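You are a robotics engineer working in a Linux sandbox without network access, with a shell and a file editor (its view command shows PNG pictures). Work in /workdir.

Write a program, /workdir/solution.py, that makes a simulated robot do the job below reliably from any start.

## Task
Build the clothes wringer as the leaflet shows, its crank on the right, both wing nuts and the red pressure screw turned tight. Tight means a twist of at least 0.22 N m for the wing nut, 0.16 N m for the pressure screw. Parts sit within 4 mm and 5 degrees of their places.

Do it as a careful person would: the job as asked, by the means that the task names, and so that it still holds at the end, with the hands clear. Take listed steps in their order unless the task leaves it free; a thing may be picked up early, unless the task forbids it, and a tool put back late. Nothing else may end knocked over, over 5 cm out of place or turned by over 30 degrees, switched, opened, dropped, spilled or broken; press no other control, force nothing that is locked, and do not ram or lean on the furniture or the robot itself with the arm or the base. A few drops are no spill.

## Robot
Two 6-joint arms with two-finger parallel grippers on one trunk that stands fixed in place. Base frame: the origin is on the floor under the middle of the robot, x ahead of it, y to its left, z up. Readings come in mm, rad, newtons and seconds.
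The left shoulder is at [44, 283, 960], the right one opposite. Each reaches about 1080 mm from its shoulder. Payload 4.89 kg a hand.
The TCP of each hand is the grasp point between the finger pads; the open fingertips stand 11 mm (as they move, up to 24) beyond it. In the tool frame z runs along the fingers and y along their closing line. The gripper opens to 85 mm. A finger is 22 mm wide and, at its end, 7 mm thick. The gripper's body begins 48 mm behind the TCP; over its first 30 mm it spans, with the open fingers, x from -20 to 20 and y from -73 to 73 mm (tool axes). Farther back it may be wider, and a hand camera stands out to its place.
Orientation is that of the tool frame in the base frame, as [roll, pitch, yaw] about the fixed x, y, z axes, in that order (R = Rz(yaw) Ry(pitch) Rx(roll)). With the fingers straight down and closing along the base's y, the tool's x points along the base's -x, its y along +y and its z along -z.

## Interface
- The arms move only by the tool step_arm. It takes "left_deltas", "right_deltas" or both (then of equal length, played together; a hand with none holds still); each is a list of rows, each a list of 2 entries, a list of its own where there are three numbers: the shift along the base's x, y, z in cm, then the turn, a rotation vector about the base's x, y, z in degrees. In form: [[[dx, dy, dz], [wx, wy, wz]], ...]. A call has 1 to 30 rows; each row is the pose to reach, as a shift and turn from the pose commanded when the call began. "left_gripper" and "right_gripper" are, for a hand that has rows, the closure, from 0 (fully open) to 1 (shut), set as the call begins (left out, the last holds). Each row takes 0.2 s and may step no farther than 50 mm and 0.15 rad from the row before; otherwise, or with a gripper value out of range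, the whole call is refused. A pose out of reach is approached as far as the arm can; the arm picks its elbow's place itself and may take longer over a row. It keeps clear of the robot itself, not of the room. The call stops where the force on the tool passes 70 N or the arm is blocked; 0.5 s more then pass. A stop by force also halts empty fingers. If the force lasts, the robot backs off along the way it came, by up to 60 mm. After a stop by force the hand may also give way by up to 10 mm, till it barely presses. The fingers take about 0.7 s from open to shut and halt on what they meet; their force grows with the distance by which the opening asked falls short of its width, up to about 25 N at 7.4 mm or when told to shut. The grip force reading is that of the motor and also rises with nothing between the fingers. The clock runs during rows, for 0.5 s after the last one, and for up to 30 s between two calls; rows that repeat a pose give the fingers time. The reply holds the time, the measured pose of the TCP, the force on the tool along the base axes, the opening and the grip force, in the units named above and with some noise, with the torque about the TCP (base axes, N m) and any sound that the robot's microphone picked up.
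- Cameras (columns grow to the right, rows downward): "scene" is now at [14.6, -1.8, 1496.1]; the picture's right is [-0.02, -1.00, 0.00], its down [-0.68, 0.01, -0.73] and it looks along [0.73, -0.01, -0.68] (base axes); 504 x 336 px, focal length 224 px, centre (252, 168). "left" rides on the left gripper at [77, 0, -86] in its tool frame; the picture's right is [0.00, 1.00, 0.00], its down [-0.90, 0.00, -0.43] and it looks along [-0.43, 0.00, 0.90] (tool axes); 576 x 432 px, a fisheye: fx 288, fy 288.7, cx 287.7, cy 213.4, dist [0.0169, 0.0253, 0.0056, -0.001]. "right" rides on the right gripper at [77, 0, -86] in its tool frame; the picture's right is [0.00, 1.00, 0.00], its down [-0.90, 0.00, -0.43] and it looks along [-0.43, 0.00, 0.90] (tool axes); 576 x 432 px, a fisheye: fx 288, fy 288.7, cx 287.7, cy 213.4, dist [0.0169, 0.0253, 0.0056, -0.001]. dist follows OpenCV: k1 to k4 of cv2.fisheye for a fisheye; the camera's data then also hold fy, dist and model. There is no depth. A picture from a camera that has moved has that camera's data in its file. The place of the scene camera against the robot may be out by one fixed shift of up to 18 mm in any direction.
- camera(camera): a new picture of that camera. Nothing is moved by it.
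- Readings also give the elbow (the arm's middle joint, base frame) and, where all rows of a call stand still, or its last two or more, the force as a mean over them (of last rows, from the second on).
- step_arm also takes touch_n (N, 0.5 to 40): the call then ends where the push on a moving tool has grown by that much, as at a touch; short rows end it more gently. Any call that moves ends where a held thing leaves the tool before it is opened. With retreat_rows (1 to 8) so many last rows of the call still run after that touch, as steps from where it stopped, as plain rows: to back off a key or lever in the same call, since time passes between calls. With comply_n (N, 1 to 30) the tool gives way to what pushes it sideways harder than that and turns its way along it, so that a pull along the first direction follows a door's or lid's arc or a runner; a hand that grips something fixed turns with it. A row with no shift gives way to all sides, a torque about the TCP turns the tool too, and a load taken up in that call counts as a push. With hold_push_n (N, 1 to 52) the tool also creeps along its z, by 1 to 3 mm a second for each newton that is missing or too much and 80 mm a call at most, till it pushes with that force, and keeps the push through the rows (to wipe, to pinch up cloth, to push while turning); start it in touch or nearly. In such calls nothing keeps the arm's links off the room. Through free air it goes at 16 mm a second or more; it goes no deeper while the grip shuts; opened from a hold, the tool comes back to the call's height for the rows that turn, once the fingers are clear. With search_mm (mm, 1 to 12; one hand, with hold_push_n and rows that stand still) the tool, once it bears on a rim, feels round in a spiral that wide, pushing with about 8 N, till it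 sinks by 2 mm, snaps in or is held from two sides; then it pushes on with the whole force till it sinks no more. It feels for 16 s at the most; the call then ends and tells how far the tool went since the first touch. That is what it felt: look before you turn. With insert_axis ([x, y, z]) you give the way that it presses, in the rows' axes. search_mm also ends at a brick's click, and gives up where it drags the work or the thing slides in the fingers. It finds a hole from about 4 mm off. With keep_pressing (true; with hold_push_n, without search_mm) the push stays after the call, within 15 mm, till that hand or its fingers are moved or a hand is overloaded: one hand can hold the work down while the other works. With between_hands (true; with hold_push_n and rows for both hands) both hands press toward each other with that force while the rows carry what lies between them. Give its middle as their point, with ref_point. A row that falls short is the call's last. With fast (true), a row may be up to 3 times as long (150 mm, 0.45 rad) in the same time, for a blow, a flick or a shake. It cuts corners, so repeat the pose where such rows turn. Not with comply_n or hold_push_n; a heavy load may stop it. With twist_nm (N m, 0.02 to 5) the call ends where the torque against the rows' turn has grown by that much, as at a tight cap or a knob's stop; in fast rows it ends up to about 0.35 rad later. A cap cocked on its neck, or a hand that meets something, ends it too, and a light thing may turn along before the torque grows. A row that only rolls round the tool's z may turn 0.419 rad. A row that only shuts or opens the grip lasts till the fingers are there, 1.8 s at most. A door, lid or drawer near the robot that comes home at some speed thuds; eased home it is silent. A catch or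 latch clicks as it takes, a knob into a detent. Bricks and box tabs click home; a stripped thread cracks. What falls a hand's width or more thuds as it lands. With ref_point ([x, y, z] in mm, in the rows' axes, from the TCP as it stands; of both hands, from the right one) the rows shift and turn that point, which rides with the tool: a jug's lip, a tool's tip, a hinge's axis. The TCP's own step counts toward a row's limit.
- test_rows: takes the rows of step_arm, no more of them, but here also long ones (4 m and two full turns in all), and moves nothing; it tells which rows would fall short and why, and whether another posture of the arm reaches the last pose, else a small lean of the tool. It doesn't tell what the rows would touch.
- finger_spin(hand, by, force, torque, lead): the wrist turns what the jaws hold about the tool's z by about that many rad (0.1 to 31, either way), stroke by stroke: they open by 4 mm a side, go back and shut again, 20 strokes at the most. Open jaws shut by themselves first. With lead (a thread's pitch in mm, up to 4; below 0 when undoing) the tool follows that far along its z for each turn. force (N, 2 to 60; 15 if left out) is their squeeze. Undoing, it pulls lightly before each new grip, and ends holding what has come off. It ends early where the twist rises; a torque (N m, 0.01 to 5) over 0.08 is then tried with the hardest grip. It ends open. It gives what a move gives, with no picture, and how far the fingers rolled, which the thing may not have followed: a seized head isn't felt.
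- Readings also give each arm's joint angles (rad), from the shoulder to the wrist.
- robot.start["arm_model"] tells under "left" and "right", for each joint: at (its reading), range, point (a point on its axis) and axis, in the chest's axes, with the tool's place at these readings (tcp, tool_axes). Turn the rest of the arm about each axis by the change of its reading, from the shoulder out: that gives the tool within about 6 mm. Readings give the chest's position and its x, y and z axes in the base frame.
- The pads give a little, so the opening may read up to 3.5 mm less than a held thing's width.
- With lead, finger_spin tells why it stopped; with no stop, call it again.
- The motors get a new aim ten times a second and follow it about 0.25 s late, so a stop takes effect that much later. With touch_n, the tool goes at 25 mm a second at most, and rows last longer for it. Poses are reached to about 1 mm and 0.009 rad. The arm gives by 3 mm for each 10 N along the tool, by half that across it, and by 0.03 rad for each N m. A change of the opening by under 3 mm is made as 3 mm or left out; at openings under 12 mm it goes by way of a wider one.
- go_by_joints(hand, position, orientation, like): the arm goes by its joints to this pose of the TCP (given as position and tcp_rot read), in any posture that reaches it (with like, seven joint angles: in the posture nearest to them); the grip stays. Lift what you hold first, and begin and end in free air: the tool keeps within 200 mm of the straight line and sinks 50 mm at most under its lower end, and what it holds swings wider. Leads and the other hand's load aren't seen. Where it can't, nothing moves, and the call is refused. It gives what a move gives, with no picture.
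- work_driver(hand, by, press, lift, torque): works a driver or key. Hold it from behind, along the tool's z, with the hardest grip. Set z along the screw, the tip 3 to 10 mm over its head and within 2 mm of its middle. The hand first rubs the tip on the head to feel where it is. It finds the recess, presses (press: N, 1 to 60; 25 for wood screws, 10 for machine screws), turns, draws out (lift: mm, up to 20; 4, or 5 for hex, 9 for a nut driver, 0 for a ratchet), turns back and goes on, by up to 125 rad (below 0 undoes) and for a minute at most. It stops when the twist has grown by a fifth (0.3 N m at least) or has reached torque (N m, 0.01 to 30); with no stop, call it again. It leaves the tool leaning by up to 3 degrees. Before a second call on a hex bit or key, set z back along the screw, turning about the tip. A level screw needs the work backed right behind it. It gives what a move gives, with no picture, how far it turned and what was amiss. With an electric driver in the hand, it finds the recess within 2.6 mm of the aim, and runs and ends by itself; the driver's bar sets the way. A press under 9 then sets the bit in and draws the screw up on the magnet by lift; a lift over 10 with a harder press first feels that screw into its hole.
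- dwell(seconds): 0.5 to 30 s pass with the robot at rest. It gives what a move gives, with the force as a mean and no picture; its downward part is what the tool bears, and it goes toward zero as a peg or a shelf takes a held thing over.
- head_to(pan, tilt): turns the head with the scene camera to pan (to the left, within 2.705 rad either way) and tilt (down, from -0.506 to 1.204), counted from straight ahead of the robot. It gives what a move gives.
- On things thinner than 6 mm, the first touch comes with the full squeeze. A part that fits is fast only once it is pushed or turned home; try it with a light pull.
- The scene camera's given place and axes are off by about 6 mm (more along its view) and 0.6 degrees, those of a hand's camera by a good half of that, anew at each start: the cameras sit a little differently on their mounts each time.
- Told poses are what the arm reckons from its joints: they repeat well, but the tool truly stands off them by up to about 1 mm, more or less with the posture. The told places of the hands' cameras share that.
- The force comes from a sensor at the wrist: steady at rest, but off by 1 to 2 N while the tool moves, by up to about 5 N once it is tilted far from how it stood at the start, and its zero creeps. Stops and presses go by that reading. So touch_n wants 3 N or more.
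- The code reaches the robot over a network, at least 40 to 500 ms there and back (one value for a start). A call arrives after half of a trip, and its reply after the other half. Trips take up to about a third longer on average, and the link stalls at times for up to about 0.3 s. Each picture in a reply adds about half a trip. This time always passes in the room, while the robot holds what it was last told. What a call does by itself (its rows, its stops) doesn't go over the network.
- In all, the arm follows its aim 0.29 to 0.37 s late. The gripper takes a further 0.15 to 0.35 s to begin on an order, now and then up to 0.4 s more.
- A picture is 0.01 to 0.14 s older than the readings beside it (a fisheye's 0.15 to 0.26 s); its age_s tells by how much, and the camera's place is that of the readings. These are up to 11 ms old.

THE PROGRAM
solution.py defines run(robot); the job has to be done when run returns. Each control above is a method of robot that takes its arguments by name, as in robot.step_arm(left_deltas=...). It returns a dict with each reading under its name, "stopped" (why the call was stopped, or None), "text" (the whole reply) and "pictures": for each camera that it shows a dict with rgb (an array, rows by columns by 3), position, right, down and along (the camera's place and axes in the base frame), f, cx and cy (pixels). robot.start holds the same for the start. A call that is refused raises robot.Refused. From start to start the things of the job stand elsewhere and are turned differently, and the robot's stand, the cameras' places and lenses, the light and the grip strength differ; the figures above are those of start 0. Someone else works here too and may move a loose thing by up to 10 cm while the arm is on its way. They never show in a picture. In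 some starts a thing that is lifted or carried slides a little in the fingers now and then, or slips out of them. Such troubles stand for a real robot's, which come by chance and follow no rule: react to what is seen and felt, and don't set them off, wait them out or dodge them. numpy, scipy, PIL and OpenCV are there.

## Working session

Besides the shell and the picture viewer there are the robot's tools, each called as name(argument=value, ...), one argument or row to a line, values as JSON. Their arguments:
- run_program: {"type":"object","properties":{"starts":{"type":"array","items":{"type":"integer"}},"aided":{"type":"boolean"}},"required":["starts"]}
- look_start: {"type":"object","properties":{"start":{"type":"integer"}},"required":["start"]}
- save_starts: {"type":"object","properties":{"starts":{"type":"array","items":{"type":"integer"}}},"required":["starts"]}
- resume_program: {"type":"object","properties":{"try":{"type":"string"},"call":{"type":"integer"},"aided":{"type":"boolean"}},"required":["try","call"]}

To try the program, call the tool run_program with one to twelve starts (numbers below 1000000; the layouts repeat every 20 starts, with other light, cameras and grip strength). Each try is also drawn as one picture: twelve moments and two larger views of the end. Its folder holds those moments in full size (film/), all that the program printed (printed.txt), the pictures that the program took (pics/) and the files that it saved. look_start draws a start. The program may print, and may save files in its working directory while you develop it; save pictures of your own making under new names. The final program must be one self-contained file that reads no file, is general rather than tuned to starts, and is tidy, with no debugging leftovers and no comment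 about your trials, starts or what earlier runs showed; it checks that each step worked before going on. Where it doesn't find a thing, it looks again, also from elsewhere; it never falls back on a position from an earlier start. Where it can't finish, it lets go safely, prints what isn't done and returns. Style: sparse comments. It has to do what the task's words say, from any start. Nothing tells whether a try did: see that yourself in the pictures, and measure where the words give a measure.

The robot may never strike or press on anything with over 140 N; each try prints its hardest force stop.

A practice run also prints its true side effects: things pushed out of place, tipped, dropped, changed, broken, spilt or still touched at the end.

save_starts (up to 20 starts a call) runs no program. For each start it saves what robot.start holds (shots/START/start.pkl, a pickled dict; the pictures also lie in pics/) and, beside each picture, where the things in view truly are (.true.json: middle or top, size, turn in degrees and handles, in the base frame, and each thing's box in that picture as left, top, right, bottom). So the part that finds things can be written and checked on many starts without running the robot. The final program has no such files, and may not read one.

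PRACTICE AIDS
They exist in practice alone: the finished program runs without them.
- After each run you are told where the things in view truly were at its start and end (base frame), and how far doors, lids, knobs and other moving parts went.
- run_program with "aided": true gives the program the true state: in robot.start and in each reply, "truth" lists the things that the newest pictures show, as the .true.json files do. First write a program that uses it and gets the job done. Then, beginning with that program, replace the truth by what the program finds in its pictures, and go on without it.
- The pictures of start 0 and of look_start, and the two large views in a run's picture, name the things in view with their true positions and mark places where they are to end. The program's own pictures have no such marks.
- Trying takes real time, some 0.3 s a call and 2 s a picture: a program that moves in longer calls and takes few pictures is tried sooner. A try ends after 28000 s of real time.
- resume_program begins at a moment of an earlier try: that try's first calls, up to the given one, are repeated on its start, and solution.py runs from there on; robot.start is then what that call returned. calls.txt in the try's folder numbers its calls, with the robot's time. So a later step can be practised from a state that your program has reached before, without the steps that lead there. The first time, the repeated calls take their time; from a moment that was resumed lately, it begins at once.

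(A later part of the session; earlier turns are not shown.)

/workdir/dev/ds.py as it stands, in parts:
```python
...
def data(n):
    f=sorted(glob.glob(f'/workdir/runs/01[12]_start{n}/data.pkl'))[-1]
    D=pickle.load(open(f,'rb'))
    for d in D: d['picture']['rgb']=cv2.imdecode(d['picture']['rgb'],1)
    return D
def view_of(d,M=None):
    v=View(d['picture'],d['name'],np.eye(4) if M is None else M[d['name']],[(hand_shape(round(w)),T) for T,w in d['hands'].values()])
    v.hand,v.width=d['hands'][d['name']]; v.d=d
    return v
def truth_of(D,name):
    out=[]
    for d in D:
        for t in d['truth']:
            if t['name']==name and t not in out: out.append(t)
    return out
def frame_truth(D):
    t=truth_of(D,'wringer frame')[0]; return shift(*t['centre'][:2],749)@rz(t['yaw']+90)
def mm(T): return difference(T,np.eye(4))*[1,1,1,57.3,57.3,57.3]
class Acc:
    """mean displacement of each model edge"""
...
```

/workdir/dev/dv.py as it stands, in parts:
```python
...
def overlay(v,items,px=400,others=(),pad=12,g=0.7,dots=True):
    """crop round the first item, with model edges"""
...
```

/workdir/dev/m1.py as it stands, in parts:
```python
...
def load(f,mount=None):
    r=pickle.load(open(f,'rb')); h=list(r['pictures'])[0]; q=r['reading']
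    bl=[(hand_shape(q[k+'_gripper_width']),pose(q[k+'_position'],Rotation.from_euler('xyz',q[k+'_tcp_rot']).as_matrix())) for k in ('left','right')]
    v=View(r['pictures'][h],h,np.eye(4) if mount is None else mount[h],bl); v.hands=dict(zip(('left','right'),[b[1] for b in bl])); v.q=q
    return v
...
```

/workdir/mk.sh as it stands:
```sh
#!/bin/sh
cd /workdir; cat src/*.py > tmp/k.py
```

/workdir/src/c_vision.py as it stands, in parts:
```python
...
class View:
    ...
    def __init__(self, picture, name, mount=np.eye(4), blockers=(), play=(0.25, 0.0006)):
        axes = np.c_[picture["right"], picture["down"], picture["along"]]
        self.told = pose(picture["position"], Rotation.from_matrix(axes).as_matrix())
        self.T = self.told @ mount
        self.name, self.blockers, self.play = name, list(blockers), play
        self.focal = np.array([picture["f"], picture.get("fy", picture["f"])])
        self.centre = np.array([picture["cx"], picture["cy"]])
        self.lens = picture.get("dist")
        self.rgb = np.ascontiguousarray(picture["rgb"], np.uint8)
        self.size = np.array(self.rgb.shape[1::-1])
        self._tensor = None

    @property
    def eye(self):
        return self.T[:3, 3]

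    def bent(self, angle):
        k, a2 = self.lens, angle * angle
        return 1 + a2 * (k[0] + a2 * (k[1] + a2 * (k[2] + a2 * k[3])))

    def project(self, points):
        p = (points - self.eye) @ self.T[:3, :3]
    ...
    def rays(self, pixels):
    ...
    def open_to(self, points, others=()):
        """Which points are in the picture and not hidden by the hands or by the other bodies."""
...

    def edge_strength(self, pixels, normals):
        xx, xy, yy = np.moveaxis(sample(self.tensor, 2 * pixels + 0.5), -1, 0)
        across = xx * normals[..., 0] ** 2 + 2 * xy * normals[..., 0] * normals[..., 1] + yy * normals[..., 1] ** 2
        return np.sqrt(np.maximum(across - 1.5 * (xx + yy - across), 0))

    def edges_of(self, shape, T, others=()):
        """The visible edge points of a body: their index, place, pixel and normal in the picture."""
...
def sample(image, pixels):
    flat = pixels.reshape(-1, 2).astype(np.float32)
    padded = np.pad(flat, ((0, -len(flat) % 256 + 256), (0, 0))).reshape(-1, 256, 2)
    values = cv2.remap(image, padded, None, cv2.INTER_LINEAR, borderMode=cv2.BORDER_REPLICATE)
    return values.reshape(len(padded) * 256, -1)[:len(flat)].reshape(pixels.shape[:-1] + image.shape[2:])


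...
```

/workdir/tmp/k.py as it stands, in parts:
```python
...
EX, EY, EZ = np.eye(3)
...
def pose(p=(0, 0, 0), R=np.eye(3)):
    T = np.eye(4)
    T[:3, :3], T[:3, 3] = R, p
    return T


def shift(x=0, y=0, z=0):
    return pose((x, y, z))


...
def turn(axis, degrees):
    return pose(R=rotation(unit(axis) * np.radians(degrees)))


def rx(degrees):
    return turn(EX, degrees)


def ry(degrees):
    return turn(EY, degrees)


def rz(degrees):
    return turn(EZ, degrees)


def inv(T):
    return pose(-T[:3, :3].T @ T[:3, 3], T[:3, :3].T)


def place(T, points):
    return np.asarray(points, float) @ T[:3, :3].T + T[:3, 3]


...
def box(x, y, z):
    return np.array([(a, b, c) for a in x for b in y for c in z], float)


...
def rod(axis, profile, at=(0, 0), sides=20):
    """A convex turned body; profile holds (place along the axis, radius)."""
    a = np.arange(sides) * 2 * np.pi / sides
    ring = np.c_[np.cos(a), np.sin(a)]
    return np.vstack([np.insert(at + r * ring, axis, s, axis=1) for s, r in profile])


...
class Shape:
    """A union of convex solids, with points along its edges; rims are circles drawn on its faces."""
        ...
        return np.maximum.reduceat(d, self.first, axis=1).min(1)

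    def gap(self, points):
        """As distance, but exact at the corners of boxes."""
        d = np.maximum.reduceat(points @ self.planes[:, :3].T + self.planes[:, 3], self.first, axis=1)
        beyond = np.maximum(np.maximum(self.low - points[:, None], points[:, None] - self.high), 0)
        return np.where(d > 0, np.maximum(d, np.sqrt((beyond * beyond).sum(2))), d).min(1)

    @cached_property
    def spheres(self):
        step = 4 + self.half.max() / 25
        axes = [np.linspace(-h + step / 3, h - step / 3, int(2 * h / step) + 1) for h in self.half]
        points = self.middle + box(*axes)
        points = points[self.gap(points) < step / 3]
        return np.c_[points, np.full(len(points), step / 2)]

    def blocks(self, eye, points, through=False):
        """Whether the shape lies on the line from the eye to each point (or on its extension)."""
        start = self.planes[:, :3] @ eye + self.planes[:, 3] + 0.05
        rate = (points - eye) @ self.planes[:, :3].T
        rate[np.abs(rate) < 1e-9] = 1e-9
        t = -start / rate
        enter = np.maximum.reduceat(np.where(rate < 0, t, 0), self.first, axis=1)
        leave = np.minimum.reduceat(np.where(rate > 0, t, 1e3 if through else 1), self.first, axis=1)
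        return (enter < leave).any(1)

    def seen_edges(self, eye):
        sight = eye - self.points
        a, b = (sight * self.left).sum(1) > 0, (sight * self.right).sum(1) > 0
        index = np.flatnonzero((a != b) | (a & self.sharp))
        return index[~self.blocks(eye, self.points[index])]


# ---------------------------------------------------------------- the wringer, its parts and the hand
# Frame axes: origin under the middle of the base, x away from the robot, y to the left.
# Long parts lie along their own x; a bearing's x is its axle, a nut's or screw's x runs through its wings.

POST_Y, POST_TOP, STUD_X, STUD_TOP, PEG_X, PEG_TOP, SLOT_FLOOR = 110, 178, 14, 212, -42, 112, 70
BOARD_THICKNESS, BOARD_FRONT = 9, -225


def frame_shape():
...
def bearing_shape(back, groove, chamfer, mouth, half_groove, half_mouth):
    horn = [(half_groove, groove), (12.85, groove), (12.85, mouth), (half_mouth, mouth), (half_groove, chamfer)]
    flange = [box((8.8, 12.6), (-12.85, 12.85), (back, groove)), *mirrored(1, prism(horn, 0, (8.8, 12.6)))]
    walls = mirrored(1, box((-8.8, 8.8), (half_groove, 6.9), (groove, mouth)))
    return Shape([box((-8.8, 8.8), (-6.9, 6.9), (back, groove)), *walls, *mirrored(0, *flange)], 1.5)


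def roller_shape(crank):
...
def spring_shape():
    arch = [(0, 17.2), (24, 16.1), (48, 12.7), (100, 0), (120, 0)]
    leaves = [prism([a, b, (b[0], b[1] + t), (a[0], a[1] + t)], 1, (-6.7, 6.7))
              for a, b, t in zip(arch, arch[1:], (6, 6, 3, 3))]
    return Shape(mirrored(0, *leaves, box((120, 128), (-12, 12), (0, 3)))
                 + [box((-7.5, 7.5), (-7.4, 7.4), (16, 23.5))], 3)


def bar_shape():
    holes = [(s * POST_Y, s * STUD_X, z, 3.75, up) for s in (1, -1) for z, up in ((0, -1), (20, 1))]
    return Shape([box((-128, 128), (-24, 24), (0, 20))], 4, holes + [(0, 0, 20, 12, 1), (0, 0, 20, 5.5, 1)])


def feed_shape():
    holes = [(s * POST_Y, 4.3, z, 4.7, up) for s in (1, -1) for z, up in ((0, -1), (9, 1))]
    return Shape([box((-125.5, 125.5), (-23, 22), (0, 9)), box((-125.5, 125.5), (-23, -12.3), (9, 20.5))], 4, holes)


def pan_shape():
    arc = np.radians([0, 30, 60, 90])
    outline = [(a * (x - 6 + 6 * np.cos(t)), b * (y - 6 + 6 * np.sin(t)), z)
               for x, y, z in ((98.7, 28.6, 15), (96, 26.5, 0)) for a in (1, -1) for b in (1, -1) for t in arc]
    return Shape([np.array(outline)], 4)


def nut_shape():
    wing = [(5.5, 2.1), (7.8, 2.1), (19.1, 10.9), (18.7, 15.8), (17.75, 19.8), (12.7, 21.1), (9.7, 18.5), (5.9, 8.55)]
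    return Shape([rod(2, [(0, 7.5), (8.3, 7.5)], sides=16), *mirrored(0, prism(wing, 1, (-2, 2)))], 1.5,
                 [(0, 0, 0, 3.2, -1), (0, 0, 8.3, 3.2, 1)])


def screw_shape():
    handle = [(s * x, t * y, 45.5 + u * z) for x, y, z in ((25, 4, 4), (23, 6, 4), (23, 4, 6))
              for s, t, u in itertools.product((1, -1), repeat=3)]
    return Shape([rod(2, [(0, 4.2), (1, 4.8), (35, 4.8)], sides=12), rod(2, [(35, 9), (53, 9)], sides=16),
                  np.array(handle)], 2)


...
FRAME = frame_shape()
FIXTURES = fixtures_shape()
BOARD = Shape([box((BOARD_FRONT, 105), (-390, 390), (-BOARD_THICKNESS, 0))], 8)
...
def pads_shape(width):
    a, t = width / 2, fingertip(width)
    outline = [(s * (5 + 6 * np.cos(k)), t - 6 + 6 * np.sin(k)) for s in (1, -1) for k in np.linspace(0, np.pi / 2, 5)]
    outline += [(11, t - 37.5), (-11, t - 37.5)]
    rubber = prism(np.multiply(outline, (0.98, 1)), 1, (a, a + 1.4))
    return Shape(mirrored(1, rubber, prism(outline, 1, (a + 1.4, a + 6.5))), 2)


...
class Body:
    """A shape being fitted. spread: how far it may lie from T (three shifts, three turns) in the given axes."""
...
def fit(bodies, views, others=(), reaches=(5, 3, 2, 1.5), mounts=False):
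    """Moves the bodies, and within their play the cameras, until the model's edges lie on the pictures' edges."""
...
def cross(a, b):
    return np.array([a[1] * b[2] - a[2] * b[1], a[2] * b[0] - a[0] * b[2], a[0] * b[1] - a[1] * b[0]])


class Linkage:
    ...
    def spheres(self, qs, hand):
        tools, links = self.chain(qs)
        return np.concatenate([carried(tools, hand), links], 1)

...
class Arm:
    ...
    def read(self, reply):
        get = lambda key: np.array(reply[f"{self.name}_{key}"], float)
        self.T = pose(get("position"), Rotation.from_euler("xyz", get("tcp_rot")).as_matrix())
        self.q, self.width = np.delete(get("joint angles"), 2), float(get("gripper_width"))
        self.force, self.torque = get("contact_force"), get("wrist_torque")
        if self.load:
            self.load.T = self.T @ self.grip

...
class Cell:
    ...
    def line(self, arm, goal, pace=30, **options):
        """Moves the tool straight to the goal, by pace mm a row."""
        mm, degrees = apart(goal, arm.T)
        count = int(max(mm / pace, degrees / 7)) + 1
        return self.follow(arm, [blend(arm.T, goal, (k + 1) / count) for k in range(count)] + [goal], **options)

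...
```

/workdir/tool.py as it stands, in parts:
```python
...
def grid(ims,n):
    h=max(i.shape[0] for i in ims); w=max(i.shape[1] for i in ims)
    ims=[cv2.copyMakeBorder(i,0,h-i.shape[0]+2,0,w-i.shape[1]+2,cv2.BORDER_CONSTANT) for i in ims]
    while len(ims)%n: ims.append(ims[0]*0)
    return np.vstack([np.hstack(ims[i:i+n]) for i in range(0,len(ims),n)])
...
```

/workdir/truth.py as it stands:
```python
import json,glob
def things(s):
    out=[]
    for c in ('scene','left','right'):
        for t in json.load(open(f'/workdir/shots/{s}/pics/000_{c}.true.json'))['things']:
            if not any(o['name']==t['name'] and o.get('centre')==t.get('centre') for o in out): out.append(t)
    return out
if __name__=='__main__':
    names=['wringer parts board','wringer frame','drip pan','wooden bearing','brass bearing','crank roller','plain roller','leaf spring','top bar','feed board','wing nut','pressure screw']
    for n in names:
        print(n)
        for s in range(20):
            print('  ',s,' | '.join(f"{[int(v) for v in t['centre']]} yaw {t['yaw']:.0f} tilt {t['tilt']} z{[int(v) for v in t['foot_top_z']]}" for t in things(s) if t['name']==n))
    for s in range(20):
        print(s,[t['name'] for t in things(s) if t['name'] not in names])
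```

```bash
cd /workdir && cat > tmp/c5.py <<'E'
import sys,time; sys.path[:0]=['/workdir/dev']
from ds import *
C={**pickle.load(open('tmp/c1_a.pkl','rb')),**pickle.load(open('tmp/c1_b.pkl','rb'))}
org=float(sys.argv[1]); out=[]
for n in range(0,20,2):
    D=data(n); F=frame_truth(D); line=[]
    for fs in (0.994,1,1.006):
        vs=[view_of(d) for d in D[:12]]
        for v in vs: v.play=(0.4,0.001); v.centre=v.centre-org; v.focal=v.focal*fs
        b=Body(FRAME,F,(3,3,3,0.002,0.002,0.02))
        M=fit([b],vs,reaches=(8,5,3),mounts=True)
        ps=[view_of(d,M) for d in D[:12]]; pb=[]
        for v in ps:
            v.blockers=[]; v.play=(0.001,1e-6); v.centre=v.centre-org; v.focal=v.focal*fs
            pb.append(Body(pads_shape(v.width),v.hand,(0.15,0.15,0.15,1e-3,1e-3,1e-3),views=[v]))
        b.views=vs
        m=fit([b]+pb,vs+ps,reaches=(5,3,2,1.5),mounts=True); M={k:M[k]@m[k] for k in M}
        line.append([b.support,np.mean([p.support for p in pb])])
        if fs==1: out.append(np.r_[mm(inv(F)@b.T),mm(M['left']),mm(M['right'])])
    print(n,np.array(line).T.ravel()*100,out[-1][:6])
print(np.mean(out,0),np.std(out,0))
E
export OMP_NUM_THREADS=1 OPENBLAS_NUM_THREADS=1; python3 tmp/c5.py 0 > tmp/oa & python3 tmp/c5.py 0.5 > tmp/ob; wait; cat tmp/oa tmp/ob
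```

```text
0 [56.82 57.02 56.74 72.83 72.55 71.77] [ 0.68 -0.36  1.77 -0.02  0.14 -0.1 ]
2 [58.05 58.1  57.41 75.08 74.79 74.09] [ 0.79 -0.54  0.5  -0.02  0.19  0.15]
4 [54.68 55.1  54.97 66.06 66.32 66.09] [ 1.49  0.62  0.68 -0.02  0.16  0.27]
6 [56.45 56.7  56.4  67.93 67.45 66.43] [ 0.97  0.48  1.82  0.02  0.19 -0.19]
8 [53.82 54.04 53.67 62.73 62.85 62.66] [1.04 0.15 0.41 0.01 0.24 0.18]
10 [57.28 57.46 57.08 71.74 71.42 70.55] [ 1.59  0.02  1.09 -0.02  0.17 -0.16]
12 [53.74 57.76 57.08 66.33 66.39 65.68] [ 0.03  0.1   0.96  0.04  0.29 -0.04]
14 [53.3  53.81 52.28 62.9  62.9  62.66] [-0.42 -0.59  1.13 -0.03  0.2  -0.18]
16 [59.34 60.05 59.82 73.93 73.66 72.98] [ 0.49 -0.04  0.9  -0.04  0.24  0.02]
18 [55.25 55.22 54.57 67.16 66.86 66.17] [ 0.78  0.47  1.47 -0.01  0.22 -0.02]
[ 0.74  0.03  1.07 -0.01  0.2  -0.01 -0.28  0.5  -1.37 -0.07  0.11 -0.1  -0.54 -0.59  1.44 -0.12  0.04 -0.01] [0.58 0.4  0.47 0.02 0.04 0.15 2.39 1.79 3.35 0.13 0.25 0.22 1.25 2.11 3.5  0.21 0.18 0.19]
0 [56.83 57.05 56.81 72.91 72.59 71.82] [ 0.7  -0.36  1.82 -0.02  0.14 -0.11]
2 [58.07 58.09 57.44 75.08 74.79 74.13] [ 0.78 -0.52  0.53 -0.02  0.19  0.14]
4 [54.73 55.15 55.01 66.11 66.33 66.04] [ 1.5   0.62  0.71 -0.03  0.16  0.26]
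6 [56.55 56.76 56.43 67.85 67.4  66.41] [ 1.    0.47  1.89  0.02  0.18 -0.2 ]
8 [53.84 54.06 53.7  62.75 62.93 62.67] [1.05 0.15 0.41 0.01 0.24 0.16]
10 [57.34 57.5  57.11 71.68 71.37 70.52] [ 1.61  0.03  1.11 -0.02  0.17 -0.17]
12 [57.61 57.46 56.99 66.61 66.32 65.64] [ 0.27  0.14  1.08  0.07  0.29 -0.08]
14 [53.33 53.87 51.9  63.04 63.   62.55] [-0.42 -0.61  1.19 -0.04  0.19 -0.19]
16 [59.19 60.01 59.81 73.81 73.54 72.89] [ 0.52 -0.06  0.94 -0.05  0.23  0.01]
18 [55.27 55.22 54.58 67.36 67.04 66.35] [ 0.79  0.48  1.5  -0.01  0.22 -0.02]
[ 0.78  0.03  1.12 -0.01  0.2  -0.02 -0.29  0.49 -1.39  0.02  0.02 -0.1  -0.57 -0.61  1.42 -0.03 -0.05 -0.02] [0.55 0.41 0.48 0.03 0.04 0.15 2.38 1.81 3.35 0.13 0.26 0.21 1.25 2.11 3.5  0.22 0.18 0.19]
```

```bash
cd /workdir && sed -i 's/self.centre = np.array(\[picture\["cx"\], picture\["cy"\]\])/self.centre = np.array([picture["cx"], picture["cy"]]) - 0.5/' src/c_vision.py && cat >> src/c_vision.py <<'E'


def calibrate(frame, views):
    """Finds the frame's pose and each camera's place on its mount, from pictures of the frame and the pads."""
    body = Body(FRAME, frame, (5, 5, 3, 0.002, 0.002, 0.03), views=views)
    for view in views:
        view.T, view.play = view.told, (0.4, 0.001)
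    mounts = fit([body], views, reaches=(8, 5, 3), mounts=True)
    pads = []
    for view in views:
        twin = copy.copy(view)
        twin.T, twin.blockers, twin.play = view.told @ mounts[view.name], [], (1e-3, 1e-6)
        pads.append(Body(pads_shape(view.width), view.tool, (0.15, 0.15, 0.15, 1e-3, 1e-3, 1e-3), views=[twin]))
    rest = fit([body] + pads, views + [pad.views[0] for pad in pads], mounts=True)
    return body, {name: mounts[name] @ rest[name] for name in mounts}
E
sed -i 's/v.hand,v.width=/v.tool,v.width=/' dev/ds.py; ./mk.sh; cat > tmp/c6.py <<'E'
import sys,time; sys.path[:0]=['/workdir/dev']
from ds import *
for n in map(int,sys.argv[1:]):
    D=data(n); vs=[view_of(d) for d in D[:12]]; b,M=calibrate(frame_truth(D),vs)
    pickle.dump((b.T,M,[v.T for v in vs]),open(f'tmp/cal{n}.pkl','wb'))
E
cat >> dev/ds.py <<'E'
def calibrated(n):
    D=data(n); F,M,Ts=pickle.load(open(f'/workdir/tmp/cal{n}.pkl','rb')); vs=[view_of(d,M) for d in D]
    for v,T in zip(vs,Ts): v.T=T
    return D,F,vs
E
export OMP_NUM_THREADS=1 OPENBLAS_NUM_THREADS=1; python3 tmp/c6.py $(seq 0 9) & python3 tmp/c6.py $(seq 10 19); wait
cat > tmp/q.py <<'E'
import sys; sys.path[:0]=['/workdir/dev']
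from ds import *; import tool,dv
ims=[]
for n in (12,14,17,18,16,10,4):
    D,F,vs=calibrated(n)
    for v in vs[12:]: ims.append(tool.view(dv.cam(v),v.d['tag'][2],32,124))
cv2.imwrite('tmp/a.png',tool.grid(ims,14))
E
python3 tmp/q.py
```

```text
(no output)
```

View /workdir/tmp/a.png

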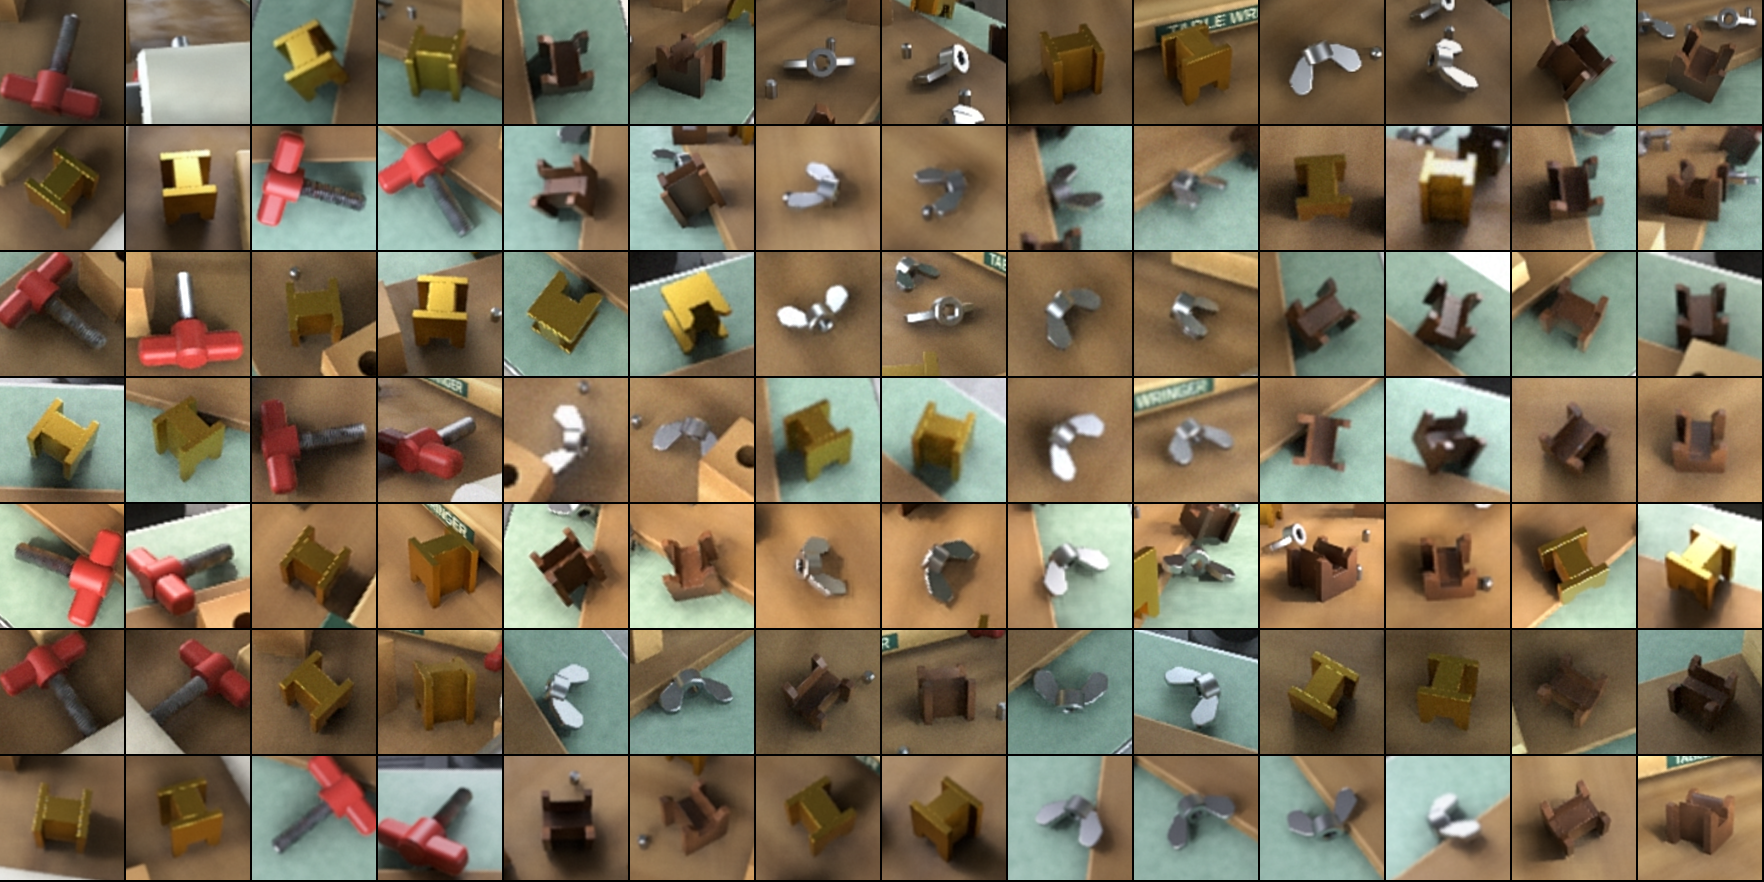

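```bash
cd /workdir && cat > tmp/q.py <<'E'
import sys; sys.path[:0]=['/workdir/dev']
from ds import *
import truth
from collections import Counter
R={}
for n in range(20):
    D=data(n)[:12]; F=frame_truth(D)
    for nm in ['drip pan','wooden bearing','brass bearing','crank roller','plain roller','leaf spring','top bar','feed board','wing nut','pressure screw']:
        L=[]
        for t in truth_of(D,nm):
            c=place(inv(F),t['centre'])
            if any(np.linalg.norm(c-o)<5 for o in L): continue
            L.append(c); R.setdefault(nm,[]).append((n,t['tilt'],int(t['foot_top_z'][0]-749),int(t['foot_top_z'][1]-749),int(c[0]),int(c[1]),int(t['yaw'])))
for nm,L in R.items():
    print(nm,truth_of(D,nm)[0]['size']); G={}
    for r in L: G.setdefault(r[1:4],[]).append((r[0],)+r[4:])
    for k,v in sorted(G.items()): print('   tilt,z',k,len(v),v[:3] if len(v)<4 else '')
E
python3 tmp/q.py
```

```text
drip pan [198.0, 58.0, 15.0]
   tilt,z (0, 0, 15) 18 
   tilt,z (9, -9, 23) 1 [(19, -1, 394, 17)]
   tilt,z (11, -9, 18) 1 [(0, -68, 407, 0)]
wooden bearing [25.0, 26.0, 22.0]
   tilt,z (0, -9, 13) 5 
   tilt,z (0, 0, 22) 29 
   tilt,z (22, -9, 25) 1 [(16, -235, -25, -137)]
   tilt,z (24, -9, 22) 1 [(17, -242, 85, -149)]
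   tilt,z (25, -9, 22) 2 [(2, -240, 133, -145), (18, -239, 40, 135)]
   tilt,z (26, -9, 26) 1 [(12, -232, 55, 121)]
   tilt,z (29, -9, 23) 1 [(14, -235, 9, -180)]
brass bearing [25.0, 26.0, 28.0]
   tilt,z (0, -9, 19) 9 
   tilt,z (0, 0, 28) 26 
   tilt,z (24, -9, 27) 2 [(0, -239, 24, -113), (12, -240, -115, -63)]
   tilt,z (25, -9, 27) 1 [(19, -241, 26, -14)]
   tilt,z (90, -9, 16) 2 [(1, -253, -34, -165), (17, -250, -17, -169)]
crank roller [311.0, 38.0, 91.0]
   tilt,z (90, 3, 41) 20 
plain roller [252.0, 38.0, 38.0]
   tilt,z (0, 0, 38) 1 [(0, -138, 308, 172)]
   tilt,z (11, -5, 45) 1 [(19, -87, 287, -172)]
   tilt,z (11, 0, 44) 18 
leaf spring [256.0, 24.0, 24.0]
   tilt,z (0, 0, 24) 20 
top bar [256.0, 48.0, 20.0]
   tilt,z (0, 7, 27) 19 
   tilt,z (3, 0, 34) 1 [(3, -19, 191, 1)]
feed board [252.0, 46.0, 21.0]
   tilt,z (0, -9, 12) 1 [(15, -98, -417, 180)]
   tilt,z (0, 7, 28) 11 
   tilt,z (3, -6, 26) 1 [(18, -166, -402, 147)]
   tilt,z (3, -1, 34) 1 [(19, -5, -336, 4)]
   tilt,z (5, -9, 32) 1 [(12, -59, -396, 150)]
   tilt,z (9, -9, 34) 1 [(2, -106, -393, 13)]
   tilt,z (12, -9, 23) 1 [(14, -53, -407, 179)]
   tilt,z (14, -9, 34) 1 [(10, -123, -401, -22)]
   tilt,z (19, -9, 38) 1 [(4, -21, -382, 168)]
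   tilt,z (21, -9, 31) 1 [(13, -87, -390, 3)]
wing nut [38.0, 15.0, 21.0]
   tilt,z (0, 0, 21) 3 [(5, -180, -38, -1), (8, -180, 20, 0), (15, -180, -40, 0)]
   tilt,z (82, -16, 15) 1 [(6, -230, 19, 132)]
   tilt,z (85, -15, 13) 1 [(4, -233, 46, 164)]
   tilt,z (89, -15, 11) 1 [(2, -239, -32, 35)]
   tilt,z (90, -14, 11) 2 [(14, -236, 61, -73), (16, -238, 30, -155)]
   tilt,z (90, -14, 12) 1 [(4, -236, -22, -24)]
   tilt,z (90, -9, 6) 1 [(10, -246, 14, 49)]
   tilt,z (90, -5, 20) 1 [(14, -165, 21, -117)]
   tilt,z (115, -14, 8) 1 [(10, -241, -80, -128)]
   tilt,z (115, -5, 17) 26 
   tilt,z (118, -7, 19) 1 [(9, -218, 27, -101)]
   tilt,z (158, -11, 14) 1 [(7, -230, -31, -103)]
pressure screw [50.0, 18.0, 53.0]
   tilt,z (0, 5, 58) 1 [(9, -180, -110, 0)]
   tilt,z (79, -20, 21) 1 [(16, -239, -113, 18)]
   tilt,z (81, -18, 18) 1 [(4, -252, -108, 60)]
   tilt,z (81, -18, 20) 1 [(14, -239, -89, 161)]
   tilt,z (90, -12, 19) 1 [(5, -234, -77, -1)]
   tilt,z (90, 0, 18) 15 
```

```bash
cd /workdir && python3 - <<'E'
s=open('src/c_vision.py').read()
old=s[s.index('    @property\n    def tensor'):s.index('    def edge_strength')]
new='''    @cached_property
    def tensor(self):
        """Colour structure tensor at twice the resolution, relative to the brightness."""
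        image = cv2.resize(self.rgb.astype(np.float32), None, fx=2, fy=2, interpolation=cv2.INTER_CUBIC)
        image = cv2.GaussianBlur(image, (0, 0), 1.1)
        light = 0.4 * cv2.blur(image.mean(2), (9, 9))[..., None] + 50
        gx, gy = (cv2.Sobel(image, -1, *k, scale=25) / light for k in ((1, 0), (0, 1)))
        return np.dstack([(gx * gx).mean(2), (gx * gy).mean(2), (gy * gy).mean(2)])

    @cached_property
    def flow(self):
        """The blurred direction of the edges, as cosine and sine of the doubled angle."""
        xx, xy, yy = np.moveaxis(cv2.resize(self.tensor, self.size, interpolation=cv2.INTER_AREA), -1, 0)
        return cv2.GaussianBlur(np.dstack([xx - yy, 2 * xy]) / (xx + yy + 80)[..., None], (0, 0), 1.2)

    @cached_property
    def clear(self):
        """A mask of the pixels that no hand covers."""
        rows, columns = np.mgrid[2:self.size[1]:4, 2:self.size[0]:4]
        free = self.open_to(self.eye + 330 * self.rays(np.c_[columns.ravel(), rows.ravel()]))
        return cv2.resize(cv2.erode(np.float32(free).reshape(rows.shape), None), self.size)

    def tints(self, board):
        """Red against green, green against blue and brightness, all relative to the parts board."""
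        logs = np.log(cv2.GaussianBlur(np.float32(self.rgb), (0, 0), 0.8) + 6)
        spots = place(board, box(np.linspace(-215, 95, 24), np.linspace(-380, 380, 50), [0]))
        pixels = self.project(spots[self.open_to(spots, [(FRAME, board)])])
        if len(pixels) < 20:
            return None
        tints = logs @ np.float32([[1, 0, 0.33], [-1, 1, 0.33], [0, -1, 0.33]])
        return tints - np.median(sample(tints, pixels), 0)

'''
s=s.replace(old,new).replace("        self._tensor = None\n","")
open('src/c_vision.py','w').write(s)
E
cat > src/e_kinds.py <<'E'


# ---------------------------------------------------------------- the kinds of parts


class Kind:
    """rests: the attitudes in which it lies; twins: poses in its own axes that leave it looking the same."""

    def __init__(self, name, shape, colour, rests, seats, twins=(np.eye(4), rz(180)), painted=None):
        self.name, self.shape, self.colour, self.rests, self.seats, self.twins = name, shape, colour, rests, seats, twins
        self.painted = painted or shape
        self.long = shape.half.max() > 50


UPRIGHT = [np.eye(4)]
ANY_SIDE = [np.eye(4), rx(180), rx(90), ry(90)]
RUBBER = Shape([rod(0, [(-78, 19), (78, 19)])], 50)
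HANDLE = Shape([box((-25, 25), (-6, 6), (39.5, 51.5)), rod(2, [(35, 9), (53, 9)])], 50)

PAN = Kind("drip pan", pan_shape(), "slate", UPRIGHT, [shift(z=20) @ rz(90)])
WOOD = Kind("wooden bearing", bearing_shape(0, 11.8, 17.9, 22, 5.45, 9.9), "walnut", ANY_SIDE,
            [shift(0, s * POST_Y, SLOT_FLOOR) @ rz(90) for s in (1, -1)])
CRANK = Kind("crank roller", roller_shape(True), "white", [rx(-90), rx(90)], [shift(z=86) @ rz(-90)], UPRIGHT, RUBBER)
ROLLER = Kind("plain roller", roller_shape(False), "white", UPRIGHT, [shift(z=124) @ rz(90)], painted=RUBBER)
BRASS = Kind("brass bearing", bearing_shape(28, 10.2, 3.9, 0, 6, 9.4), "brass", ANY_SIDE,
             [shift(0, s * POST_Y, 118) @ rz(90) for s in (1, -1)])
SPRING = Kind("leaf spring", spring_shape(), "navy", [np.eye(4), rx(90)], [shift(z=146) @ rz(90)])
BAR = Kind("top bar", bar_shape(), "pale", [np.eye(4), rx(180)], [shift(z=POST_TOP) @ rz(90)])
NUT = Kind("wing nut", nut_shape(), "steel", [np.eye(4), rx(90), rx(115), rx(160)],
           [shift(-s * STUD_X, s * POST_Y, POST_TOP + 20) for s in (1, -1)])
SCREW = Kind("pressure screw", screw_shape(), "red", [np.eye(4), rx(90)], [shift(z=POST_TOP - 8)], painted=HANDLE)
FEED = Kind("feed board", feed_shape(), "pale", [np.eye(4), rx(-165), rx(90)], [shift(-46.3, 0, 94) @ rz(-90)], UPRIGHT)
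LEAFLET = [PAN, WOOD, CRANK, ROLLER, BRASS, SPRING, BAR, NUT, SCREW, FEED]
E
cat > src/e_search.py <<'E'


# ---------------------------------------------------------------- finding things

TINTS = {}


def match(kind, T, shifts, views, colours, others=()):
    """How well the part's edges and outline agree with the pictures at T, for each of the shifts."""
    total, weight = np.zeros(len(shifts)), 1e-6
    middle, back = place(T, kind.shape.middle), inv(T)
    for view, colour in zip(views, colours):
        index, points, pixels, normals = view.edges_of(kind.shape, T, others)
        if len(index) < 12:
            continue
        some = slice(None, None, len(index) // 90 + 1)
        index, points, pixels, normals = index[some], points[some], pixels[some], normals[some]
        moves = (view.project(middle + shifts) - view.project(middle))[:, None]
        doubled = np.c_[normals[:, 0] ** 2 - normals[:, 1] ** 2, 2 * normals[:, 0] * normals[:, 1]]
        share = kind.shape.shares[index] / kind.shape.shares[index].sum()
        score = (sample(view.flow, pixels + moves) * doubled).sum(2) @ share
        distance = np.linalg.norm(middle - view.eye)
        if colour is not None:
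            beside = np.vstack([pixels + k * normals for k in (-2.5, 2.5)])
            ends, eye = place(back, view.eye + view.rays(beside)), place(back, view.eye)
            inner, outer = kind.painted.blocks(eye, ends, True), ~kind.shape.blocks(eye, ends, True)
            score += 0.5 * sample(colour, beside + moves) @ (inner / (inner.sum() + 2) - outer / (outer.sum() + 2))
        total += score / distance
        weight += 1 / distance
    return total / weight


def leanings(kind, middle, board):
    """Level, and tipped over the edges of the board that are near."""
    x, y, _ = place(inv(board), middle)
    edges = [(x - BOARD_FRONT, -EX), (105 - x, EX), (390 - y, EY), (390 + y, -EY)]
    near = [board[:3, :3] @ out for inward, out in edges if -32 < inward < 8]
    return [np.eye(4)] + [turn(np.cross(EZ, out), degrees) for out in near for degrees in (12, 25)]


def resting(kind, R, middle, board):
    """The pose with this attitude that has its middle over the given point and lies on the board or the table."""
    T = pose(np.zeros(3), R[:3, :3])
    T[:3, 3] = middle - place(T, kind.shape.middle)
    points = place(inv(board) @ T, kind.shape.points)
    on_board = (points[:, 0] > BOARD_FRONT) & (points[:, 0] < 105) & (np.abs(points[:, 1]) < 390)
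    return shift(z=np.max(np.where(on_board, 0, -BOARD_THICKNESS) - points[:, 2])) @ T


def refine(kind, T, views, others=(), reaches=(5, 3, 2, 1.5), spread=(6, 6, 6, 0.12, 0.12, 0.2)):
    body = Body(kind.shape, T, spread)
    fit([body], [copy.copy(view) for view in views], others, reaches)
    return body
E
./mk.sh; cat > tmp/s1.py <<'E'
import sys,time; sys.path[:0]=['/workdir/dev']
from ds import *; import tool,dv
KN={k.name:k for k in LEAFLET}
for n in map(int,sys.argv[1:]):
    D,F,vs=calibrated(n); out=[]; oth=[(FRAME,F),(FIXTURES,F)]; t0=time.time()
    for v in vs: v.flow
    for k in LEAFLET:
        L=[]
        for t in truth_of(D[:12],k.name):
            c=np.array(t['centre'])+(0.7,0,1)
            if any(np.linalg.norm(c-o)<5 for o in L): continue
            L.append(c)
            ws=[v for v in vs if v.open_to(c[None]+(0,0,10),oth)[0] and any(u['name']==k.name and np.linalg.norm(np.subtract(u['centre'],t['centre']))<1.8 for u in v.d['truth'])]
            ws=sorted(ws,key=lambda v:np.linalg.norm(v.eye-c)*(2 if k.long and v.d['tag'][0]=='close' else 1))[:5]
            H=[]; sh=box((-3,0,3),(-3,0,3),(-4,0,4))
            for r in k.rests[:1] if k.long and k is not CRANK else k.rests:
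              for ln in ([turn((1,0,0),a) for a in (0,-12,12,20)] if k in(FEED,PAN) else [np.eye(4)] if k.long else leanings(k,c,F)):
                for y in (t['yaw'],t['yaw']+180):
                    R=ln@rz(y)@r; T=pose(c-R[:3,:3]@k.shape.middle,R[:3,:3]); s=match(k,T,sh,ws,[None]*5,oth); H.append((s.max(),shift(*sh[s.argmax()])@T))
            H.sort(key=lambda h:-h[0]); B=[refine(k,T,ws,oth) for s,T in H[:3]]; b=max(B,key=lambda b:b.support)
            out.append((k.name,b.T,b.support,[vs.index(v) for v in ws],t))
    pickle.dump(out,open(f'tmp/gt{n}.pkl','wb'))
    print(n,round(time.time()-t0),' '.join('%s %.2f/%.0f'%(o[0][:5],o[2],np.linalg.norm(place(o[1],KN[o[0]].shape.middle)-o[4]['centre']-(0.7,0,1))) for o in out),flush=True)
E
export OMP_NUM_THREADS=1 OPENBLAS_NUM_THREADS=1; python3 tmp/s1.py $(seq 0 9) >tmp/oa & python3 tmp/s1.py $(seq 10 19) > tmp/ob; wait; cat tmp/oa tmp/ob
```

```text
0 8 drip  0.58/2 woode 0.44/2 woode 0.55/1 crank 0.62/1 plain 0.66/2 brass 0.59/1 brass 0.64/2 leaf  0.68/1 top b 0.79/2 wing  0.48/2 wing  0.58/1 press 0.39/2 feed  0.65/2
1 9 drip  0.63/2 woode 0.46/2 woode 0.44/3 crank 0.50/2 plain 0.69/2 brass 0.53/2 brass 0.47/3 leaf  0.51/3 top b 0.81/2 wing  0.54/3 wing  0.47/2 press 0.34/2 feed  0.47/9
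2 8 drip  0.63/4 woode 0.58/2 woode 0.54/2 crank 0.64/3 plain 0.65/2 brass 0.57/2 brass 0.64/3 leaf  0.68/3 top b 0.81/2 wing  0.56/2 wing  0.53/1 press 0.51/2 feed  0.66/3
3 9 drip  0.57/5 woode 0.57/2 woode 0.60/2 crank 0.66/2 plain 0.68/2 brass 0.57/1 brass 0.59/2 leaf  0.68/2 top b 0.81/2 wing  0.52/2 wing  0.51/2 press 0.45/3 feed  0.69/2
4 8 drip  0.58/4 woode 0.48/2 woode 0.46/2 crank 0.57/2 plain 0.62/2 brass 0.47/1 brass 0.58/2 leaf  0.62/3 top b 0.74/2 wing  0.45/1 wing  0.43/1 press 0.41/5 feed  0.72/4
5 8 drip  0.60/3 woode 0.57/2 woode 0.47/2 crank 0.63/2 plain 0.68/2 brass 0.60/2 brass 0.58/3 leaf  0.68/3 top b 0.61/2 wing  0.51/1 wing  0.60/1 press 0.53/3 feed  0.63/3
6 9 drip  0.51/1 woode 0.48/2 woode 0.46/2 crank 0.65/1 plain 0.73/1 brass 0.61/1 brass 0.64/2 leaf  0.67/2 top b 0.70/1 wing  0.48/1 wing  0.49/2 press 0.39/1 feed  0.63/2
7 8 drip  0.52/5 woode 0.50/1 woode 0.47/2 crank 0.64/2 plain 0.65/2 brass 0.60/2 brass 0.56/3 leaf  0.68/2 top b 0.72/2 wing  0.57/2 wing  0.45/2 press 0.44/2 feed  0.61/2
8 8 drip  0.51/3 woode 0.35/3 woode 0.39/3 crank 0.59/4 plain 0.63/2 brass 0.57/3 brass 0.56/2 leaf  0.62/3 top b 0.69/3 wing  0.47/2 wing  0.42/3 press 0.38/2 feed  0.61/3
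9 8 drip  0.55/3 woode 0.53/1 woode 0.49/2 crank 0.62/2 plain 0.65/2 brass 0.54/2 brass 0.62/2 leaf  0.66/2 top b 0.68/2 wing  0.48/2 wing  0.48/2 press 0.39/3 feed  0.64/2
10 8 drip  0.46/4 woode 0.44/2 woode 0.50/2 crank 0.65/2 plain 0.72/2 brass 0.53/2 brass 0.62/1 leaf  0.72/3 top b 0.82/2 wing  0.50/1 wing  0.51/2 press 0.40/2 feed  0.71/3
11 8 drip  0.63/1 woode 0.57/2 woode 0.47/2 crank 0.61/4 plain 0.67/1 brass 0.56/3 brass 0.54/2 leaf  0.63/3 top b 0.62/2 wing  0.46/2 wing  0.49/2 press 0.54/2 feed  0.61/3
12 8 drip  0.56/2 woode 0.59/2 woode 0.56/2 crank 0.63/3 plain 0.70/1 brass 0.60/2 brass 0.62/3 leaf  0.67/3 top b 0.83/2 wing  0.57/2 wing  0.62/2 press 0.33/2 feed  0.67/4
13 8 drip  0.52/2 woode 0.48/1 woode 0.47/2 crank 0.56/2 plain 0.66/1 brass 0.48/2 brass 0.46/2 leaf  0.61/3 top b 0.71/1 wing  0.54/2 wing  0.48/1 press 0.39/2 feed  0.59/3
14 8 drip  0.48/2 woode 0.59/2 woode 0.48/1 crank 0.62/2 plain 0.62/2 brass 0.50/2 brass 0.55/1 leaf  0.66/2 top b 0.65/2 wing  0.39/2 wing  0.41/2 press 0.50/2 feed  0.57/3
15 8 drip  0.63/2 woode 0.57/1 woode 0.57/2 crank 0.63/2 plain 0.72/1 brass 0.52/1 brass 0.63/1 leaf  0.67/3 top b 0.78/1 wing  0.47/1 wing  0.50/1 press 0.44/1 feed  0.59/3
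16 8 drip  0.62/2 woode 0.55/2 woode 0.60/2 crank 0.66/2 plain 0.70/2 brass 0.62/2 brass 0.60/1 leaf  0.69/2 top b 0.79/2 wing  0.50/2 wing  0.58/1 press 0.51/2 feed  0.73/2
17 8 drip  0.56/2 woode 0.49/3 woode 0.55/1 crank 0.63/2 plain 0.68/1 brass 0.59/2 brass 0.56/1 leaf  0.69/2 top b 0.78/2 wing  0.48/2 wing  0.54/2 press 0.43/2 feed  0.62/3
18 9 drip  0.64/2 woode 0.45/2 woode 0.50/2 crank 0.63/1 plain 0.65/1 brass 0.56/2 brass 0.63/1 leaf  0.69/2 top b 0.71/1 wing  0.52/2 wing  0.44/2 press 0.40/2 feed  0.60/3
19 8 drip  0.70/3 woode 0.36/2 woode 0.47/1 crank 0.62/1 plain 0.68/2 brass 0.62/1 brass 0.59/1 leaf  0.68/4 top b 0.75/1 wing  0.48/2 wing  0.51/1 press 0.48/2 feed  0.63/4
```

```bash
cd /workdir && cat > tmp/s2.py <<'E'
import sys,time; sys.path[:0]=['/workdir/dev']
from ds import *; import tool,dv
KN={k.name:k for k in LEAFLET}; E={}; A={k.name:Acc(k.shape) for k in LEAFLET}; S={}; ims=[]
rng=np.random.default_rng(0)
for n in range(20):
    D,F,vs=calibrated(n); G=pickle.load(open(f'tmp/gt{n}.pkl','rb')); oth=[(FRAME,F),(FIXTURES,F)]; alls=oth+[(KN[g[0]].shape,g[1]) for g in G]
    tn={}
    def add(cl,i,px):
        if i not in tn: tn[i]=vs[i].tints(F)
        if tn[i] is not None and len(px): S.setdefault(cl,[]).append(sample(tn[i],px[rng.integers(len(px),size=40)]))
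    for nm,T,sup,iv,t in G:
        k=KN[nm]; E.setdefault(nm,[]).append(place(T,k.shape.middle)-t['centre'])
        for i in iv:
            v=vs[i]; A[nm].add(v,T,oth)
            P=place(T,k.painted.spheres[:,:3]); P=P[v.open_to(P,[a for a in alls if a[1] is not T])]; px=v.project(P); ok=np.ones(len(px),bool)
            for d in ((1.5,0),(-1.5,0),(0,1.5),(0,-1.5)): ok&=k.painted.blocks(place(inv(T),v.eye),place(inv(T),v.eye+v.rays(px+d)),True)
            add(k.colour,i,px[ok])
        if n in (8,14): ims.append(dv.overlay(vs[iv[0]],[(k.shape,T)],250,oth))
    for i,v in enumerate(vs[:12]):
        for cl,P in (('board',np.c_[rng.uniform(-220,100,300),rng.uniform(-385,385,300),np.zeros(300)]),('table',np.c_[rng.uniform(-265,-235,300),rng.uniform(-385,300,300),np.zeros(300)-9])):
            P=place(F,P); P=P[v.open_to(P,alls+[(BOARD,F@shift(z=-1))])]; add(cl,i,v.project(P))
        P=place(F,np.r_[box((-14,14),(-110,110),np.arange(40,170,5))]); add('green',i,v.project(P[v.open_to(P)]))
for nm in E: print(nm,np.median(E[nm],0),np.std(E[nm],0))
S={k:np.vstack(v) for k,v in S.items()}; pickle.dump((S,A),open('tmp/cols.pkl','wb'))
for k,v in S.items(): print(k,len(v),*np.percentile(v,[5,50,95],axis=0).T)
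cv2.imwrite('tmp/a.png',tool.grid(ims,7))
E
export OMP_NUM_THREADS=1 OPENBLAS_NUM_THREADS=1; python3 tmp/s2.py
```

```text
drip pan [ 1.23  0.25 -1.08] [0.49 0.79 1.52]
wooden bearing [ 0.12  0.16 -0.59] [0.56 0.54 0.58]
crank roller [ 0.51 -0.77 -0.54] [0.57 0.84 0.82]
plain roller [-0.1   0.19 -0.2 ] [0.5  0.45 0.64]
brass bearing [ 0.08  0.13 -0.39] [0.51 0.64 0.65]
leaf spring [ 1.02 -0.43 -1.45] [0.74 0.56 0.67]
top bar [ 0.02  0.44 -0.42] [0.5  0.35 0.51]
wing nut [-0.07  0.26 -0.37] [0.52 0.64 0.57]
pressure screw [ 0.14 -0.27 -0.51] [0.69 0.77 0.85]
feed board [ 0.51 -0.23 -1.54] [0.85 0.99 2.51]
slate 3960 [-0.34 -0.29 -0.22] [-0.4  -0.36 -0.27] [-0.5  -0.18  0.14]
walnut 7960 [-0.08  0.13  0.28] [-0.21 -0.02  0.26] [-1.55 -0.69 -0.08]
white 8000 [-0.24 -0.22 -0.17] [-0.32 -0.27 -0.21] [0.29 0.69 0.84]
brass 8000 [-0.17  0.03  0.28] [0.24 0.67 1.22] [-1.19 -0.47  0.27]
navy 4000 [-0.4  -0.31 -0.06] [-0.59 -0.49 -0.17] [-1.15 -0.8   0.18]
pale 8000 [-0.1  -0.04  0.02] [-0.05  0.03  0.14] [-0.25  0.35  0.58]
steel 7960 [-0.3  -0.22 -0.07] [-0.39 -0.31 -0.12] [-0.45  0.09  0.79]
red 4000 [0.11 0.67 0.85] [-0.36 -0.26 -0.05] [-0.91 -0.25  0.39]
board 9600 [-0.08  0.01  0.05] [-0.12  0.01  0.08] [-0.58 -0.05  0.21]
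table 9560 [-0.42 -0.39 -0.32] [-0.27 -0.25 -0.18] [0.27 0.48 0.61]
green 9440 [-0.85 -0.68 -0.45] [-0.2  -0.12 -0.04] [-0.78 -0.4   0.11]
```

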